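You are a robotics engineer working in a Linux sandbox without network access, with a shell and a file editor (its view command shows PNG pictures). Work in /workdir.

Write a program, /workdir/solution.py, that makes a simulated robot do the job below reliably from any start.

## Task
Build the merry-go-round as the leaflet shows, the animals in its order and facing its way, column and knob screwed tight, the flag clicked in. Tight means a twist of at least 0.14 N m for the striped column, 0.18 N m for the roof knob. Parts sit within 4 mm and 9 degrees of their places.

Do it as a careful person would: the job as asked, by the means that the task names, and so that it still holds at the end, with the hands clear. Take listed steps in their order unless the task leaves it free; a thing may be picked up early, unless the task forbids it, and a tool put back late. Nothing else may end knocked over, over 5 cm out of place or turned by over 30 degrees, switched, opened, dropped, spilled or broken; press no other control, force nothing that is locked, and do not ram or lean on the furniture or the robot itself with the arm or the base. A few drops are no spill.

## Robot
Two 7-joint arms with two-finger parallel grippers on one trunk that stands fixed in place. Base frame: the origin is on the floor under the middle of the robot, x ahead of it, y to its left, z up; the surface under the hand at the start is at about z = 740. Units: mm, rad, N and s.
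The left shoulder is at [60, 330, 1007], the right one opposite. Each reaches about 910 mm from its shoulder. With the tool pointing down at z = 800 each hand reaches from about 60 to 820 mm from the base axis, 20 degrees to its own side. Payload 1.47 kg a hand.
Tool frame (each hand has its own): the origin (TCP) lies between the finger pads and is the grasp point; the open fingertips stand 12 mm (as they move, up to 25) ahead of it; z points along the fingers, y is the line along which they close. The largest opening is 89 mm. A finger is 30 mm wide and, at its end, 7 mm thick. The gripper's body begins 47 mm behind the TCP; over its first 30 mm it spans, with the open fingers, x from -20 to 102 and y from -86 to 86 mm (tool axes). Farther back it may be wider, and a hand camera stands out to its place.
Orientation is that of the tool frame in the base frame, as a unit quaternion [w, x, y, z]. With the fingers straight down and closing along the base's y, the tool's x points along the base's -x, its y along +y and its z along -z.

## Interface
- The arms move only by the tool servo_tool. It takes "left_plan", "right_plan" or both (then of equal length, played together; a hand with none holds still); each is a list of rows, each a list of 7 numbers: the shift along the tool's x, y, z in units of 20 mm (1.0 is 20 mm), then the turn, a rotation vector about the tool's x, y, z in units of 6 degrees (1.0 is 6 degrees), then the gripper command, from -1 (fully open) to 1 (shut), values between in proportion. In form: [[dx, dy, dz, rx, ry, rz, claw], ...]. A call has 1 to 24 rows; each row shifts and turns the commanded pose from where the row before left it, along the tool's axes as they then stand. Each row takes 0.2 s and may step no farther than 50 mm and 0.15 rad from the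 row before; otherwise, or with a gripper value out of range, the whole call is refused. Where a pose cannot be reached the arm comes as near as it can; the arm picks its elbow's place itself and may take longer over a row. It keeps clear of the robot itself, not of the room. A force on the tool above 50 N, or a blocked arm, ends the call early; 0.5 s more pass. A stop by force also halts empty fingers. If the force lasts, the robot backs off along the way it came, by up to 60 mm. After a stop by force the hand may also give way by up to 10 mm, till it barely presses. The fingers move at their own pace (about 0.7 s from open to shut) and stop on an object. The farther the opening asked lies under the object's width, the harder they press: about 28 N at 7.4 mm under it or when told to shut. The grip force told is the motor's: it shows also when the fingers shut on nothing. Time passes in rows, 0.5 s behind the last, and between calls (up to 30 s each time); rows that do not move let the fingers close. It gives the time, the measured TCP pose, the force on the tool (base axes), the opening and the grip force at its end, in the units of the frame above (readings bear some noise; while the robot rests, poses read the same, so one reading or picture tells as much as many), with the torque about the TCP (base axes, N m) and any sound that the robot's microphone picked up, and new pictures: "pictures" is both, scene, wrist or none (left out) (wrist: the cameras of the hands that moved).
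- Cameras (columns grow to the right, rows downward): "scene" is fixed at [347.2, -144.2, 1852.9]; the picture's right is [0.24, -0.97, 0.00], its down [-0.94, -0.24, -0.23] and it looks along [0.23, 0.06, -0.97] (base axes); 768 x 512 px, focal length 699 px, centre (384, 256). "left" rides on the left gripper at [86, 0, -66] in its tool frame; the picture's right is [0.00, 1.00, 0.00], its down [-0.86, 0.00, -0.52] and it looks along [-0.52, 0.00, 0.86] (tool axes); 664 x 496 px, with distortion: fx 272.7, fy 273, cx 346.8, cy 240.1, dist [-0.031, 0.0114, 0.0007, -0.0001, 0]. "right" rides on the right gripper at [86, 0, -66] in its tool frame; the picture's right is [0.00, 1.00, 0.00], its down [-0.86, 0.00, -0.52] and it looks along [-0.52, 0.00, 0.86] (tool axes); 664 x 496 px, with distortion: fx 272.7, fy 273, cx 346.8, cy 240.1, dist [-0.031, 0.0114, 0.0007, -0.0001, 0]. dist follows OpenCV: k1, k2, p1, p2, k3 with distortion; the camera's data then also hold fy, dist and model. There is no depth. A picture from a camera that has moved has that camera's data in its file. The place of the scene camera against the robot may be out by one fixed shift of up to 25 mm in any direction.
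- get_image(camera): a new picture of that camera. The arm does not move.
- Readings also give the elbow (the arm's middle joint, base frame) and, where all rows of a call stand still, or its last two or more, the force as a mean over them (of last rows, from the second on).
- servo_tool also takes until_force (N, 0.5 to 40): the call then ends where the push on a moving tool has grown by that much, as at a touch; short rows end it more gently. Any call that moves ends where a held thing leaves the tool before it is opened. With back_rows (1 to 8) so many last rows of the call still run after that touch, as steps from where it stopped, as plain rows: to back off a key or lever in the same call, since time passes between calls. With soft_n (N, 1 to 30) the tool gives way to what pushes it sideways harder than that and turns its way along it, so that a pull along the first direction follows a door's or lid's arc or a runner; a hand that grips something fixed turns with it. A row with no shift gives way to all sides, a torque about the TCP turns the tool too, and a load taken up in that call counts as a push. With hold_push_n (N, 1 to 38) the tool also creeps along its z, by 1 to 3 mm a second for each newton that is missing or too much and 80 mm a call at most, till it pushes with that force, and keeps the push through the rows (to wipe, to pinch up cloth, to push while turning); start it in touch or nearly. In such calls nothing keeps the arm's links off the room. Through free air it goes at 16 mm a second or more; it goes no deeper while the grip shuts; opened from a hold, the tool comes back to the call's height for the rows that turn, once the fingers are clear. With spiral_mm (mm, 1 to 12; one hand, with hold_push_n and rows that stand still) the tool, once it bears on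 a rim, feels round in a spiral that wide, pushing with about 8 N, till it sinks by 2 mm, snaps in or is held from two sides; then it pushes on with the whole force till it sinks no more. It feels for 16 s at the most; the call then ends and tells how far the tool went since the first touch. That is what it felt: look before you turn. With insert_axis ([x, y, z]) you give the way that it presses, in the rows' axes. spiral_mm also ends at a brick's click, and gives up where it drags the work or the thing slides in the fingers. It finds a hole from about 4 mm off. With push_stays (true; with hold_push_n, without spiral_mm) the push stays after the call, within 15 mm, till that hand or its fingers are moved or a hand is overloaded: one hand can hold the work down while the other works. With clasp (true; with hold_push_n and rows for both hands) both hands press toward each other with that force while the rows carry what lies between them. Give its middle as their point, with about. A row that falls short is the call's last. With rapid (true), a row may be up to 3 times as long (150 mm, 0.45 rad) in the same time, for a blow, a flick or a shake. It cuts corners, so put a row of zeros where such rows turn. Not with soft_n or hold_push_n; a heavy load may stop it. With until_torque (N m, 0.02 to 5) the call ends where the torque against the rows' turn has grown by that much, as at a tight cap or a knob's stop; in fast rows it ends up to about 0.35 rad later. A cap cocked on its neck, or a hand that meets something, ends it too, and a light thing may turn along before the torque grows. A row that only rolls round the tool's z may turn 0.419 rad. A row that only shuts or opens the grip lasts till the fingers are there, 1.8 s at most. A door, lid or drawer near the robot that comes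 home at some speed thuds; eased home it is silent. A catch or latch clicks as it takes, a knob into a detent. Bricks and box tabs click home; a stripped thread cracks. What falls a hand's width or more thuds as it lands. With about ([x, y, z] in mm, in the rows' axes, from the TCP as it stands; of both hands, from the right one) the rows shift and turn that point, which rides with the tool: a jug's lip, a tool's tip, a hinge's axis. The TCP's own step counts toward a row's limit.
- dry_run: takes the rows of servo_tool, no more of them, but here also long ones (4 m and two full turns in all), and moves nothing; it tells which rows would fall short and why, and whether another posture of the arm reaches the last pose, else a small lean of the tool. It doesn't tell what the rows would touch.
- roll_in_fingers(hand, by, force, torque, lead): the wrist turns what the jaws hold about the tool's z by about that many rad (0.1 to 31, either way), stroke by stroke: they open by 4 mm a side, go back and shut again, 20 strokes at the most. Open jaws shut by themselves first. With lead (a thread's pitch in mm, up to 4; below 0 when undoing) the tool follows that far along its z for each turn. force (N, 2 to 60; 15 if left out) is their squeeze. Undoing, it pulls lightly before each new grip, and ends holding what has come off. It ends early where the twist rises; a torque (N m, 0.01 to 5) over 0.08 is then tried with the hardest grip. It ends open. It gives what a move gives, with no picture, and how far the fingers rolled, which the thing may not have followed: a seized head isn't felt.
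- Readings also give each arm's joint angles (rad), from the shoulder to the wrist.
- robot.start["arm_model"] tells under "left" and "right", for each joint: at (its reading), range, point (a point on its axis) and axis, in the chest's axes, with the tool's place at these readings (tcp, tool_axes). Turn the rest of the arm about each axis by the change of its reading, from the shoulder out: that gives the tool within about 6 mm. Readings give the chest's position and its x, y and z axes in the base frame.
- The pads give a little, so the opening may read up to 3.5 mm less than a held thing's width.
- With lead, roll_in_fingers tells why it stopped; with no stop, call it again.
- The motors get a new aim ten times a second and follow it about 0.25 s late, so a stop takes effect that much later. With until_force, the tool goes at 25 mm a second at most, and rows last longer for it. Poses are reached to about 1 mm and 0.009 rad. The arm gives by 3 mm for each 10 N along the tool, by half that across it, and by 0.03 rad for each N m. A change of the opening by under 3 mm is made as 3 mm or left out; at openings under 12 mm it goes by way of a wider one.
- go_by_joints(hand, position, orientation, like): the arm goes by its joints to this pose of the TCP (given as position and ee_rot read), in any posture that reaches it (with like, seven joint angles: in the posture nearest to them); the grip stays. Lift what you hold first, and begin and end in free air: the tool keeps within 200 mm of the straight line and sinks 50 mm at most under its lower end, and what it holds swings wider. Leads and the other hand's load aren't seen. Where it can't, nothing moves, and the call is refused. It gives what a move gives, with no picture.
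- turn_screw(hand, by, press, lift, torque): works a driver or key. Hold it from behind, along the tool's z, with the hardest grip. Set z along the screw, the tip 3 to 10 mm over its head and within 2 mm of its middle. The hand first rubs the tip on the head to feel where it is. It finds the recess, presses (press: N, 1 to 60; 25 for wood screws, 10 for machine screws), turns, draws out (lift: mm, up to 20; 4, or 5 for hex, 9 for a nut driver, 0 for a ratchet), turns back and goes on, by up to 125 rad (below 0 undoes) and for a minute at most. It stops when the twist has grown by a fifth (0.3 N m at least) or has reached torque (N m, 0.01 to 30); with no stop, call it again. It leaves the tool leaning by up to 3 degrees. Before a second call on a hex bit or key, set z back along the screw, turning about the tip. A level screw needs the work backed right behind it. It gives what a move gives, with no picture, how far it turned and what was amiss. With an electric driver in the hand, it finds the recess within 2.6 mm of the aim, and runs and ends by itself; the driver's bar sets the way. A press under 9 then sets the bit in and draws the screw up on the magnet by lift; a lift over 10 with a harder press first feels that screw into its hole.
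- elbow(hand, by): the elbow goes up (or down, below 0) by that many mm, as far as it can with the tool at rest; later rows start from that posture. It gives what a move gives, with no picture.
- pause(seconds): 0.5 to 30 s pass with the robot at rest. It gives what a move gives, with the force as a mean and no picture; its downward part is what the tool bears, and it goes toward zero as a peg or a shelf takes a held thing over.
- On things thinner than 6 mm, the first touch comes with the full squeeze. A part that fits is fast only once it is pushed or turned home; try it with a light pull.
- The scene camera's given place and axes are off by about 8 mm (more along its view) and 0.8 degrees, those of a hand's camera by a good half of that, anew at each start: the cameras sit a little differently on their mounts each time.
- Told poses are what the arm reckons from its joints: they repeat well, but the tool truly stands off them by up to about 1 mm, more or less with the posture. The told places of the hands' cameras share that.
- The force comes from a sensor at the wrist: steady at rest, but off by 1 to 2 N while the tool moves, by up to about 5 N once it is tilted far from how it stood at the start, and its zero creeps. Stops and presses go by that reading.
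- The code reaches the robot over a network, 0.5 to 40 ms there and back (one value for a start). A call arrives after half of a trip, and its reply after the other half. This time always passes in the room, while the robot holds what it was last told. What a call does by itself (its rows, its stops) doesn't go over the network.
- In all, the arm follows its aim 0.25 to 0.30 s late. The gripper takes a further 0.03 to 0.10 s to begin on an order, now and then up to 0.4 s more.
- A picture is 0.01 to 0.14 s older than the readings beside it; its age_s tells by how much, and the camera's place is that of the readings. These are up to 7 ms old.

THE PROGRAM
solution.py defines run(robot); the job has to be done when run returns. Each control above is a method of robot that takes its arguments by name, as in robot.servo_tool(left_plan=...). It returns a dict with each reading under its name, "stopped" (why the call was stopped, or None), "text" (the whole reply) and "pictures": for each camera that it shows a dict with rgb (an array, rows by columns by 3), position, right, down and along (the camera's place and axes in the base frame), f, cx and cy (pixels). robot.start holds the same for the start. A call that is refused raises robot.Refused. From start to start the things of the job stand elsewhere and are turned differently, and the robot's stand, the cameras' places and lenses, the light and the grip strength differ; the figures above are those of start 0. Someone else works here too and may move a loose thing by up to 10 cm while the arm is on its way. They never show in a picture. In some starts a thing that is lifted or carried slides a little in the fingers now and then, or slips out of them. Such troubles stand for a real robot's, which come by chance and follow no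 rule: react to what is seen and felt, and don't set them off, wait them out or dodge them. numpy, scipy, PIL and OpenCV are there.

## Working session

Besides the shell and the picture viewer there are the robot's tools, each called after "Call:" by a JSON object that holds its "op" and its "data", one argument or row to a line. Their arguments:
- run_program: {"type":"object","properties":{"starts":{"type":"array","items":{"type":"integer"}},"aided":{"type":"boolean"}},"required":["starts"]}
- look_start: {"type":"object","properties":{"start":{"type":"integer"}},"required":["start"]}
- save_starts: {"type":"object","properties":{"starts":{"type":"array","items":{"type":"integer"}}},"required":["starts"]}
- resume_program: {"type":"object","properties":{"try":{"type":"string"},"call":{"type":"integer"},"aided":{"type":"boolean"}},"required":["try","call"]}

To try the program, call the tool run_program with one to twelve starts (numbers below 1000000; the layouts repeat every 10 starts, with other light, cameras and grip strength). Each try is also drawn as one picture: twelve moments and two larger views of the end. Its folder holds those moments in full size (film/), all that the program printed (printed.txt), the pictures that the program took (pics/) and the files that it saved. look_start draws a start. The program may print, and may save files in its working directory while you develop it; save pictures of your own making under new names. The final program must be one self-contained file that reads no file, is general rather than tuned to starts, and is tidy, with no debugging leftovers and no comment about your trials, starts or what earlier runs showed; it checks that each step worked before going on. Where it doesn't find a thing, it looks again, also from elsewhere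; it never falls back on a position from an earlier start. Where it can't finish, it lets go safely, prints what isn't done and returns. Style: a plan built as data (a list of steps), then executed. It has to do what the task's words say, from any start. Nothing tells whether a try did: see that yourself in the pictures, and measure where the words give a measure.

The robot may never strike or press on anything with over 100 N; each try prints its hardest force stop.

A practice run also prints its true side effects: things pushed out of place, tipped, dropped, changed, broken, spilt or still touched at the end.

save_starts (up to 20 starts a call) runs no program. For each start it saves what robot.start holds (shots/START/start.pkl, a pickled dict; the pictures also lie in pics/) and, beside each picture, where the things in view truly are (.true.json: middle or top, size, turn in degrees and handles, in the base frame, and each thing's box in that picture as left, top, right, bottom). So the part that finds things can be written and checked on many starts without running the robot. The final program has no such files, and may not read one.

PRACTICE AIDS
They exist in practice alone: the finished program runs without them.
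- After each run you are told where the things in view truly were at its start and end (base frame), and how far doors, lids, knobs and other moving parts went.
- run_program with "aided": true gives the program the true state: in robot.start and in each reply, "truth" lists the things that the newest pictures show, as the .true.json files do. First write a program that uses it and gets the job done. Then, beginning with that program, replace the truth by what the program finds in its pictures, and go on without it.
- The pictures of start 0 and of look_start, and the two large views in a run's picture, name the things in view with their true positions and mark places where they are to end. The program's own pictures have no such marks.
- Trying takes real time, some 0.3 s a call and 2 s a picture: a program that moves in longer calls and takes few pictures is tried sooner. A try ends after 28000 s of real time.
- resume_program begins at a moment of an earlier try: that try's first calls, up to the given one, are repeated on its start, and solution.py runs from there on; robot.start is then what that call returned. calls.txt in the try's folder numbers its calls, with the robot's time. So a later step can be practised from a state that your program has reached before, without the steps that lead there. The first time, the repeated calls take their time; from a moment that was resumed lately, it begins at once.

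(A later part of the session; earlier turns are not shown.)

View /workdir/tmp/a.png

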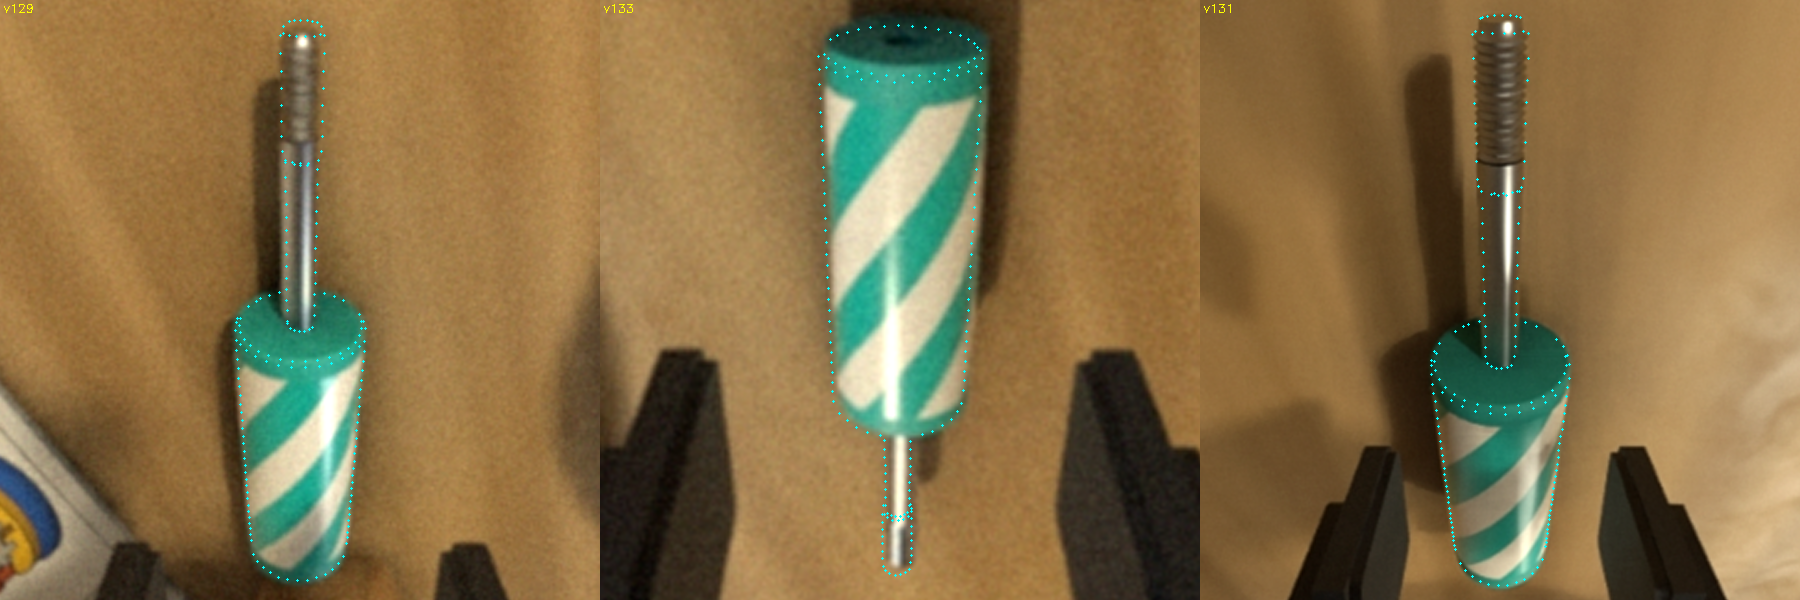

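```bash
cd /workdir && wc -l dev/*.py && cat dev/b.sh
```

```text
    96 dev/10_geometry.py
    60 dev/20_mesh.py
    68 dev/25_shapes.py
    39 dev/30_gripper.py
   165 dev/40_arm.py
   124 dev/45_parts.py
   206 dev/50_views.py
    89 dev/55_fit.py
   118 dev/60_find.py
    80 dev/65_space.py
   124 dev/70_table.py
    79 dev/75_choose.py
   482 dev/80_builder.py
    37 dev/90_plan.py
    10 dev/dbg.py
    84 dev/lib0.py
    53 dev/lib1.py
   104 dev/trace.py
  2018 total
#!/bin/bash
# b.sh            final build;  b.sh dev [STOP] [runs/NNN_startS/stateK.pkl]   build with the trace
cd /workdir; cat dev/[0-9][0-9]_*.py > solution.py
if [ "$1" = dev ]; then
  cat dev/trace.py >> solution.py; echo "STOP = ${2:-99}" >> solution.py
  python3 -c "
import sys,pickle
b=open(sys.argv[1],'rb').read() if sys.argv[1] else None
print('RESUME =',repr(b))
if b: print('resume at call',pickle.loads(b)['n'],file=sys.stderr)" "$3" >> solution.py
fi
python3 -c "import ast;ast.parse(open('/workdir/solution.py').read())"; wc -l solution.py
```

```bash
cd /workdir && cat dev/80_builder.py dev/90_plan.py
```

```text
# ---------------------------------------------------------------------------------------------------- getting about

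CAMERA = np.array([86.0, 0.0, -66.0])       # in the tool frame
STATIONS = [  # rounds of places to look from: x, y and the heading, all toward the arm's own side, and the tilt
    [(330, 170, 0, 30), (560, 170, 0, 30), (560, 430, 10, 30), (330, 430, 20, 30)],
    [(450, 520, 50, 25), (660, 330, 0, 20), (640, 120, -25, 30), (400, 60, -50, 25), (380, 300, 0, 0)],
]


class Scout:
    """Moves the arms through free air, and finds out with their cameras where things are."""

    def __init__(self, robot, names):
        self.arms = [Arm(robot, 'right'), Arm(robot, 'left')]
        self.table = Table(names)

    def other(self, arm):
        return self.arms[arm is self.arms[0]]

    def space(self, arm, *without):
        other = self.other(arm)
        hand = apply(other.tool, np.vstack([box_corners(box) for box in hand_boxes(other.gap)]))
        return Space([hand, *self.table.clouds(arm.load, *without)])

    def travel(self, arm, goal):
        """Takes the hand to the goal; by its joints, high over everything, if it finds no other way."""
        space = self.space(arm)
        route = next((route for route in routes(arm, goal, space) if arm.can_follow(route)), None)
        if route and arm.follow(route + [goal]):
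            return
        if route and 'force' in arm.reply['text'].partition('stopped')[2]:
            raise Trouble(f'the {arm.side} hand met something on its way')
        floor = max([TABLE_Z + 130] + [apply(part.pose, part.shape.corners)[:, 2].max() for part in self.table.toy]) + 70
        start, via = (shifted(T, Z * max(0, floor - underside(arm, T))) for T in (arm.aim, goal))
        if any(space.room(arm, line(A, B, 15)) < min(space.room(arm, [A]), 15) - 1.5 for A, B in ((arm.aim, start), (goal, via))):
            raise Trouble(f'the {arm.side} hand has no free way')
        arm.follow([start])
        if underside(arm, arm.tool) < floor - 30:
            raise Trouble(f'the {arm.side} hand cannot get clear')
        arm.swing(via)
        arm.go([goal])

    def visit(self, arm, goal):
        """A picture from there, in a list that is empty if the hand cannot get there."""
        if arm.joints.solve([goal])[1][0] > 6 or self.space(arm).room(arm, [goal]) < 20:
            return []
        try:
            self.travel(arm, goal)
        except Trouble:
            return []
        return [arm.look()]

    def park(self, arm):
        """Takes the arm out of the way, and back into its easiest posture."""
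        if apart(arm.aim, arm.home)[0] > 10:
            self.travel(arm, arm.home)
            arm.set_gap(FULL_GAP)
        if np.abs(arm.read('joint angles') - arm.joints.solve([arm.home])[0][0]).max() > 0.6:
            arm.swing(arm.home)

    def scan(self, arm, stations):
        self.park(self.other(arm))
        views = []
        for x, y, facing, tilt in stations:
            facing = rad(facing) * arm.outward
            views += self.visit(arm, pose((x, y * arm.outward, 1085), hand_rotation(facing, rad(tilt), facing)))
        return views

    def regard(self, arm, point, facing, tilt, toward, distance):
        """Looks at a point; the angles are in degrees, and the headings count from the way to it from the shoulder."""
        ahead = heading(point - arm.joints.shoulder)
        R = hand_rotation(ahead + rad(facing), rad(tilt), ahead + rad(toward))
        return self.visit(arm, pose(point - R @ (CAMERA + distance * unit((-0.3, 0, 1))), R))

    def calibrate_camera(self, arm):
        """Calibrates on the big round parts; returns the pictures taken for that."""
        marks, views, sightings = [self.table[name] for name in ('base', 'platform', 'roof')], [], []
        for stations in STATIONS:
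            views += self.scan(arm, stations)
            sightings = [sighting for part in marks for sighting in sight(views, part)]
            if any(part is marks[0] for _, part, _ in sightings):
                break
        else:
            raise Trouble('the base is nowhere to be seen')
        calibrate(arm, sightings)
        more = [view for angles in ((-100, 20, 0, 290), (0, 15, 0, 270), (100, 20, 0, 290), (60, 45, 60, 330),
                                    (-60, 45, -60, 330)) for view in self.regard(arm, marks[0].middle, *angles)]
        arm.mount = np.eye(4)
        calibrate(arm, sightings + [sighting for part in marks for sighting in sight(more, part)])
        self.park(arm)
        return views + [arm.look()], more

    def survey(self):
        table, (wide, near) = self.table, zip(*(self.calibrate_camera(arm) for arm in self.arms[::-1]))
        views = sum(wide, [])
        table['base'].built = True
        table['leaflet'].pose = find_leaflet(views, table['leaflet'])[0]
        table.discover(views)
        table.discover(sum(near, []))
        self.search_for(table.missing)

    def search_for(self, parts, near=None):
        """Looks for these parts from one place after another till they are found."""
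        def lost():
            return [part for part in parts if part.pose is None and part.name != 'holder']

        if near is not None:
            arm = min(self.arms, key=lambda arm: norm(arm.joints.shoulder - near))
            self.park(self.other(arm))
            for angles in ((0, 20, 0, 300), (50, 35, 50, 300), (-50, 35, -50, 300)):
                if lost():
                    self.table.discover(self.regard(arm, near, *angles))
        for stations, arm in itertools.product(STATIONS[::-1], self.arms):
            if lost():
                self.table.discover(self.scan(arm, stations))

    def inspect(self, arm, part):
        """Measures a part of the toy from above with this arm's camera; tells how well the picture bears it out."""
        self.park(self.other(arm))
        point = apply(part.pose, part.heart)
        for angles in ((0, 25, 0, 230), (40, 35, 40, 260), (-40, 35, -40, 260), (0, 45, 0, 320)):
            for view in self.regard(arm, point, *angles):
                if self.table.track_toy(view):
                    return self.table.track_upright(view, part)
        raise Trouble('the toy is not where it was')


# ---------------------------------------------------------------------------------------------------- handling parts

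class Moved(Trouble):
    """A part is no longer where it was."""


def pecks(spacing):
    """Offsets in rings round the aim, for feeling where a part goes in."""
    grid = [spacing * (a * level(0) + b * level(math.pi / 3)) for a in range(-2, 3) for b in range(-2, 3) if abs(a + b) < 3]
    return sorted(grid, key=lambda offset: (round(norm(offset) / spacing), heading(offset)))


class Handler(Scout):
    """Picks parts up, and puts them where they belong."""

    def approach(self, arm, part, grip):
        """Brings the open hand round the part, measuring the part on the way."""
        self.park(self.other(arm))
        arm.opening = grip.opening
        self.travel(arm, backed(part.pose @ grip.pick, HOVER))
        for distance in (30, 0):
            before, view = part.pose, arm.look()
            if part.built:
                self.table.track_toy(view)
                self.table.track_upright(view, part)
            else:
                self.table.relocate(view, part)
                self.table.review(view, part)
            if part.pose is None or norm(part.middle - apply(before, part.heart)) > 15 or apart(before, part.pose)[1] > 0.3:
                raise Moved(f'the {part.name} has been moved')
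            goal = part.pose @ grip.pick
            way = [backed(goal, distance + 25), backed(goal, distance)]
            if min(self.space(arm).hand_room(T, grip.opening) for T in way + [goal]) < TIGHT - 1.5:
                raise Moved(f'there is no room beside the {part.name}')
            arm.go(line(arm.aim, way[0]) + line(way[0], way[1], 12 if distance else 4), until_force=8)

    def pick(self, arm, part, grip):
        self.approach(arm, part, grip)
        arm.correct(part.pose @ grip.pick)
        arm.set_gap(0)
        if not -3.5 < arm.gap - grip.width < 3.5:
            arm.set_gap(grip.opening)
            raise Trouble(f'the fingers did not get hold of the {part.name}')
        arm.taken_from, hold = part.pose, inv(arm.tool) @ part.pose
        swivel = turn_between((hold @ grip.tool)[:3, 1], Y)
        hold = turned(hold, swivel, apply(hold, grip.point))
        arm.load, arm.grip, arm.hold = part, grip, shifted(hold, -Y * apply(hold, grip.point)[1])
        self.lift(arm)

    def lift(self, arm):
        """Lifts the load off the table, sideways first if something hangs over it."""
        space, rise = self.space(arm, *[self.table['holder']] * (arm.load.name == 'pole')), 25 + 2 * arm.load.kind.lift
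        ways = [[shifted(arm.aim, aside + Z * height) for height in (3, rise / 2, rise, 60)]
                for aside in [0 * X] + [length * level(k * math.pi / 4) for length in (15, 35) for k in range(8)]]
        rooms = [min(space.part_room(arm.load, T @ arm.hold) for T in line(arm.aim, way[0], 6) + way)
                 if min(space.hand_room(T, arm.gap) for T in way) > TIGHT - 1.5 else 0 for way in ways]
        way = ways[0 if rooms[0] > 3 or arm.load.name == 'pole' else np.argmax(rooms)]
        arm.go(line(arm.aim, shifted(arm.aim, Z * 3), 1.5) + line(shifted(arm.aim, Z * 3), way[0], 8) + way[1:3])

    def lookout(self, view, site):
        """A pose near the site from which the camera sees it past the hand and its load (None if there is none)."""
        arm, space = view.arm, self.space(view.arm)
        R, target = (site.pose @ inv(arm.hold))[:3, :3], apply(site.pose, Z * site.travel)
        ball = 16 * np.vstack([np.eye(3), -np.eye(3)])
        for distance, pitch, side in itertools.product(range(140, 350, 30), (0.5, 0.3, 0.8, 0.1), (0, 0.25, -0.25)):
            spot = CAMERA + distance * unit((-pitch, side, 1))
            probes, T = apply(view.tool, spot + ball), pose(target - R @ spot, R)
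            if (view.shows(probes).all()
                    and not hidden(arm.load.shape, arm.load.pose, view.eye[:3, 3], probes).any()
                    and not any(hidden(part.shape, part.pose, apply(T, CAMERA), target[None] + Z * 15)[0]
                                for part in self.table.toy if part is not site.host)
                    and arm.joints.solve([T])[1][0] < 6 and space.room(arm, [T]) > 18):
                return T
        return None

    def line_up(self, arm, site):
        """Brings the load over its site, after measuring both."""
        table, view = self.table, arm.look()
        table.track_load(view)
        lookout = site.host and arm.load.shape.radius < 90 and self.lookout(view, site)
        if isinstance(lookout, np.ndarray):
            self.travel(arm, lookout)
            view = arm.look()
            table.track_load(view)
            if not table.track_toy(view):
                raise Trouble('the toy is not where it was')
            table.track_upright(view, site.host)
        for _ in range(3):
            self.travel(arm, shifted(site.pose, Z * (site.travel + CLEAR)) @ inv(arm.hold))
            before = site.pose
            if site.host and not isinstance(lookout, np.ndarray):
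                table.track_toy(self.other(arm).look(), ignore=7)
            if table.track_load(arm.look())[0] + apart(before, site.pose)[0] < 6:
                return

    def height(self, arm, site):
        """How high the load is over its seat, allowing for how the arm gives."""
        return arm.load.pose[2, 3] - site.pose[2, 3]

    def enter(self, arm, site, step):
        """Feels round the site till the load goes in."""
        depth = min(site.travel, 8)
        for offset in pecks(1.2 * step.play):
            start = shifted(site.pose, Z * (site.travel + 3) + offset) @ inv(arm.hold)
            arm.go(line(arm.aim, start, 8))
            arm.correct(start)
            arm.shift(-Z * (depth + 4), 1, until_force=step.touch)
            if self.starts_thread(arm) if step.part == 'knob' else self.height(arm, site) < site.travel - depth / 2:
                return
            arm.shift(Z * (site.travel + 3 - self.height(arm, site)))
        arm.shift(Z * CLEAR)
        raise Trouble(f'the {step.part} does not go in')

    def lower(self, arm, site):
        """Lets the load down to its seat, giving way sideways where it binds."""
        for _ in range(5):
            left = self.height(arm, site)
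            if left < 7 or arm.shift(-Z * (left - 5), 3, until_force=6):
                arm.shift(-Z * (self.height(arm, site) + 2), 1, until_force=4)
            if self.height(arm, site) < 2.5:
                return
            arm.shift(np.r_[0.2 * arm.read('contact_force')[:2].clip(-4, 4), 1])
        arm.shift(Z * (site.travel + CLEAR - self.height(arm, site)), 5)
        raise Trouble(f'the {arm.load.name} jams on its way down')

    def let_go(self, arm, width):
        arm.load = None
        arm.set_gap(width + RELEASE)
        arm.go(line(arm.aim, backed(arm.aim, 45), 10))

    def starts_thread(self, arm):
        """Turns the load a little under a light push, and tries with a light pull whether the thread holds it."""
        start, axis = arm.aim, arm.load.pose[:3, 3]
        arm.follow([turned(start, -Z * angle, axis) for angle in np.linspace(0, 1.4, 12)], hold_push_n=4)
        pushing = arm.read('contact_force')[2]
        arm.follow(line(arm.aim, shifted(arm.aim, Z * 2.6), 0.7) + [shifted(arm.aim, Z * 2.6)] * 2)
        holds = arm.read('contact_force')[2] < pushing - 6
        arm.follow([shifted(arm.aim, -Z * 1.4)] if holds else [shifted(start, Z * 3)])
        return holds

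    def screw(self, arm, part, step):
        """Turns what is between the fingers till it is tight."""
        arm.load, start = None, arm.tool[2, 3]
        for _ in range(5):
            if 'rose to the torque' in arm.do('roll_in_fingers', by=31, lead=PITCH, torque=step.torque):
                break
        else:
            raise Trouble(f'the {part.name} does not come tight')
        return start - arm.tool[2, 3]


# ---------------------------------------------------------------------------------------------------- building

PITCH = 1.25                # of both threads
ROD_TOP, PALM = 152.6, 47.2


class Builder(Handler):
    """Carries out the steps of the plan."""

    def __init__(self, robot, plan):
        super().__init__(robot, ['leaflet', 'base', 'platform', 'roof', 'column', 'elephant', 'rabbit', 'lion', 'crown ring',
                                 'flag', 'bearing ring', 'pony', 'pole', 'pole', 'pole', 'pole', 'knob', 'holder'])
        self.failures = []      # the arms and grips with which something went wrong

    def sites(self, step):
        table, seat = self.table, pose(Z * (step.seat + step.thread))
        poles = table.all('pole', built=True)
        if step.part == 'pole':
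            wanted = set(range(4)) - {pole.slot for pole in poles}
            places = [(table['platform'], table.hole(slot) @ turned(seat, Z * k * SQUARE, Z), slot)
                      for slot in range(4) for k in range(4)]
        elif step.host == 'pole':
            wanted = {(table['pony'].slot + step.ahead) % 4} if step.ahead else range(4)
            places = [(pole, turned(seat, Z * SQUARE, Z), pole.slot) for pole in poles]
        else:
            return [Site(table[step.host], turned(seat, Z * rad(yaw), Z), step.travel) for yaw in ALL_ROUND]
        return [Site(host, T, step.travel, slot, min(((slot - other + 2) % 4 - 2 for other in wanted), key=abs))
                for host, T, slot in places]

    def best(self, takes, sites):
        return choose(self.arms, Space(self.table.clouds()), takes, sites, self.failures)

    def fetch(self, step):
        """Gets the step's part into a hand that can fit it, turning the platform or moving the part first if need be."""
        for _ in range(8):
            parts = self.table.all(step.part, built=False)
            self.search_for(parts)
            parts = [part for part in parts if part.pose is not None]
            if not parts:
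                break
            choice = self.best(grips_on(parts, final=True), self.sites(step))
            try:
                if choice.cost > 9 and self.move_nearer(parts[0], step, choice.cost):
                    continue
                if choice.cost == math.inf:
                    break
                if choice.site.spin:
                    self.spin(choice.site.spin)
                    continue
                self.failures.append((choice.arm, choice.grip.name))
                if choice.part.shape.radius > 90 and choice.site.host.name != 'base' or step.part == 'platform':
                    self.inspect(choice.arm, choice.site.host)
                self.pick(choice.arm, choice.part, choice.grip)
                return choice
            except Moved:
                self.failures.clear()
        raise Trouble(f'the {step.part} cannot be picked up')

    def free_spot(self, part, side):
        """A place for the part on the left (1) or right (-1) of the table, with room round it and in easy reach."""
        spots = np.array(list(itertools.product(range(380, 661, 20), side * np.arange(0, 481, 20))), float)
        room = cKDTree(np.vstack(self.table.clouds(part))[:, :2]).query(spots)[0] - part.shape.radius
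        room = np.minimum(room, np.linalg.norm(spots - self.table['base'].middle[:2], axis=1) - 190)
        return spots[np.argmax(np.minimum(room, 60) - np.linalg.norm(spots - (450, 0), axis=1) / 10 - 1e3 * (room < 25))]

    def move_nearer(self, part, step, cost):
        """Sets the part down where it can be taken at less than this cost; tells whether there is such a place."""
        best, stand_in = Choice(cost - 2), Part(part.name)
        for side in sorted((1, -1), key=lambda side: -side * part.middle[1]):
            spot = self.free_spot(part, side)
            for yaw in range(0, 360, 45) if len(part.yaws(part.pose)) > 1 else ALL_ROUND[::3]:
                stand_in.pose = part.moved(part.pose, spot, rad(yaw))
                choice = self.best(grips_on([part], final=False), [Site(None, stand_in.pose)])
                if choice.cost < math.inf:
                    choice.cost = choice.cost / 3 + self.best(grips_on([stand_in], final=True), self.sites(step)).cost
                best = min(best, choice, key=lambda choice: choice.cost)
                if best.cost < 5:
                    break
            if best.arm:
                self.pick(best.arm, part, best.grip)
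                self.set_down(best.arm, best.site)
                return True
        return False

    def set_down(self, arm, site):
        part = arm.load
        self.line_up(arm, site)
        arm.go([shifted(site.pose @ inv(arm.hold), Z * (site.travel + 8))])
        self.lower(arm, site)
        self.let_go(arm, arm.grip.opening - RELEASE)
        part.pose = site.pose

    def spin(self, quarters):
        """Turns the platform by a quarter turn, with open fingers round the top of a pole."""
        table, options = self.table, []
        angle, axis = np.sign(quarters) * SQUARE, table['platform'].pose[:3, 3]
        for arm, pole in itertools.product(self.arms, table.all('pole', built=True)):
            for grip in grips((0, 0, 104), 10, 6, (0, 90, 180, 270), (0, 15, 30)):
                ends = [turned(pole.pose @ grip.tool, Z * angle * share, axis) for share in (0, 0.5, 1)]
                q, strain = arm.joints.solve([backed(ends[0], HOVER), *ends])
                if np.abs(np.diff(q[:, 6])).max() < 2 and strain.max() < math.inf:
                    space = self.space(arm)
                    room = min(space.hand_room(backed(ends[0], distance), grip.opening) for distance in (0, 30, 60))
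                    options.append((strain.max() + crowding(room) + grip.cost / 3 + 3 * (grip.name[1] % 180 != 0)
                                    + 3 * self.failures.count((arm, grip.name)), arm, pole, grip))
        cost, arm, pole, grip = min(options, key=lambda option: option[0], default=(math.inf,) + (None,) * 3)
        if cost == math.inf:
            raise Trouble('no hand can turn the platform')
        self.approach(arm, pole, grip)
        arm.set_gap(13)
        start, axis = arm.aim, table['platform'].pose[:3, 3]
        arm.follow([turned(start, Z * angle * share, axis) for share in np.minimum(np.linspace(0.05, 1.1, 22), 1)], until_force=12)
        table.spin(wrap(heading(arm.tool[:3, 3] - axis) - heading(start[:3, 3] - axis)))
        self.let_go(arm, 16)
        table.track_toy(arm.look())

    def fit(self, step):
        """Puts the step's part in its place and makes it fast, as far as that can be done without a new grip."""
        choice = self.fetch(step)
        arm, part, site = choice.arm, choice.part, choice.site
        for last in (False, False, True):
            try:
                self.line_up(arm, site)
                self.enter(arm, site, step)
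                if step.part not in ('knob', 'flag'):
                    self.lower(arm, site)
                break
            except Trouble:
                if last or not arm.load:
                    raise
        if step.part == 'flag':
            self.click(arm)
        if step.part == 'knob':
            self.screw(arm, part, step)
        self.let_go(arm, choice.grip.width if step.part != 'knob' else 40)
        part.built, part.slot, part.pose = True, site.slot, site.pose
        if step.part == 'knob':
            part.pose = shifted(part.pose, -Z * step.thread)
        if step.part == 'pole':
            part.pose = site.host.pose @ self.table.hole(site.slot) @ pose(Z * step.seat)
        self.failures.clear()
        return arm, part

    def click(self, arm):
        for force in (12, 20, 28, 36):
            arm.shift(-Z * 12, 0.6, until_force=force)
            if 'snap' in arm.reply['text'] or 'click' in arm.reply['text']:
                return
        raise Trouble('the flag does not click')

    def screw_column(self, step):
        column = self.table['column']
        above = grips((0, 0, ROD_TOP - PALM + 9 - fingertip(32)), 32, 0, ALL_ROUND, (0,))
        choice = self.best([(column, grip) for grip in above], [Site(None, column.pose)])
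        if choice.cost == math.inf:
            raise Trouble('no hand can get over the column')
        arm = choice.arm
        self.approach(arm, column, choice.grip)
        arm.correct(column.pose @ choice.grip.pick)
        if arm.shift(-Z * 13, 1, until_force=3):
            raise Trouble('the column is not standing on its stud')
        arm.shift(Z * 1.5)
        self.screw(arm, column, step)
        column.pose = shifted(column.pose, -Z * step.thread)
        self.let_go(arm, 40)
        return arm

    def confirm(self, arm, part):
        """Checks in a picture that the part has stayed in its place."""
        view = arm.look()
        if self.table.track_upright(view, part) < SEEN - 0.1 and self.inspect(arm, part) < SEEN - 0.1:
            part.built, part.pose, part.slot, part.fallen = False, None, None, True
            raise Trouble(f'the {part.name} is not in its place')

    def recover(self, trouble):
        """Empties the hands and draws them back; looks for a part that has fallen."""
        for arm in self.arms:
            if arm.load:
                self.set_down(arm, Site(None, arm.taken_from, 14.0 * (arm.load.name == 'pole')))
            elif self.space(arm).room(arm, [arm.aim]) < 15:
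                arm.set_gap(max(arm.gap, arm.opening) + 4 * (arm.opening < 5))
                arm.follow(line(arm.aim, backed(arm.aim, 50), 10))
        if isinstance(trouble, Dropped):
            part, near = trouble.part, np.r_[trouble.part.middle[:2], TABLE_Z]
            part.pose, part.fallen = None, True
            self.search_for([part], near)

    def carry_out(self, step):
        """Tells whether the step could be done."""
        part = None
        for _ in range(4):
            try:
                if part is None or not part.built:
                    arm, part = self.fit(step)
                if step.part == 'column':
                    arm = self.screw_column(step)
                self.confirm(arm, part)
                return True
            except Trouble as trouble:
                print(f'{step.part}: {trouble}')
                self.recover(trouble)
        return False


# ---------------------------------------------------------------------------------------------------- the plan

@dataclass
class Step:
    part: str
    host: str                   # the part that takes it
    seat: float                 # how high over the host's foot its own ends up
    travel: float               # how far it slides from where it enters ...
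    thread: float = 0.0         # ... and how far it is then screwed
    play: float = 1.5           # how far off it may be and still go in
    touch: float = 4.0          # the push that takes it past the chamfers
    torque: float = 0.0
    ahead: int = 0              # for an animal, how many poles it rides ahead of the pony


PLAN = [
    Step('bearing ring', 'base', seat=32, travel=43, play=3),
    Step('platform', 'base', seat=40, travel=35, play=3),
    Step('column', 'base', seat=75, travel=6.5, thread=5, torque=0.26),
    *(Step('pole', 'platform', seat=2.5, travel=13.5, touch=8) for _ in range(4)),
    *(Step(animal, 'pole', seat=26.5, travel=71, play=1, ahead=ahead)
      for ahead, animal in enumerate(('pony', 'elephant', 'rabbit', 'lion'))),
    Step('roof', 'column', seat=90, travel=63),
    Step('crown ring', 'column', seat=136, travel=17),
    Step('knob', 'column', seat=144, travel=2, thread=7, play=1, torque=0.26),
    Step('flag', 'knob', seat=15, travel=11, play=2, touch=8),
]


def run(robot):
    builder = Builder(robot, PLAN)
    builder.survey()
    for step in PLAN:
        if not builder.carry_out(step):
            break
    for arm in builder.arms:
        builder.park(arm)
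```

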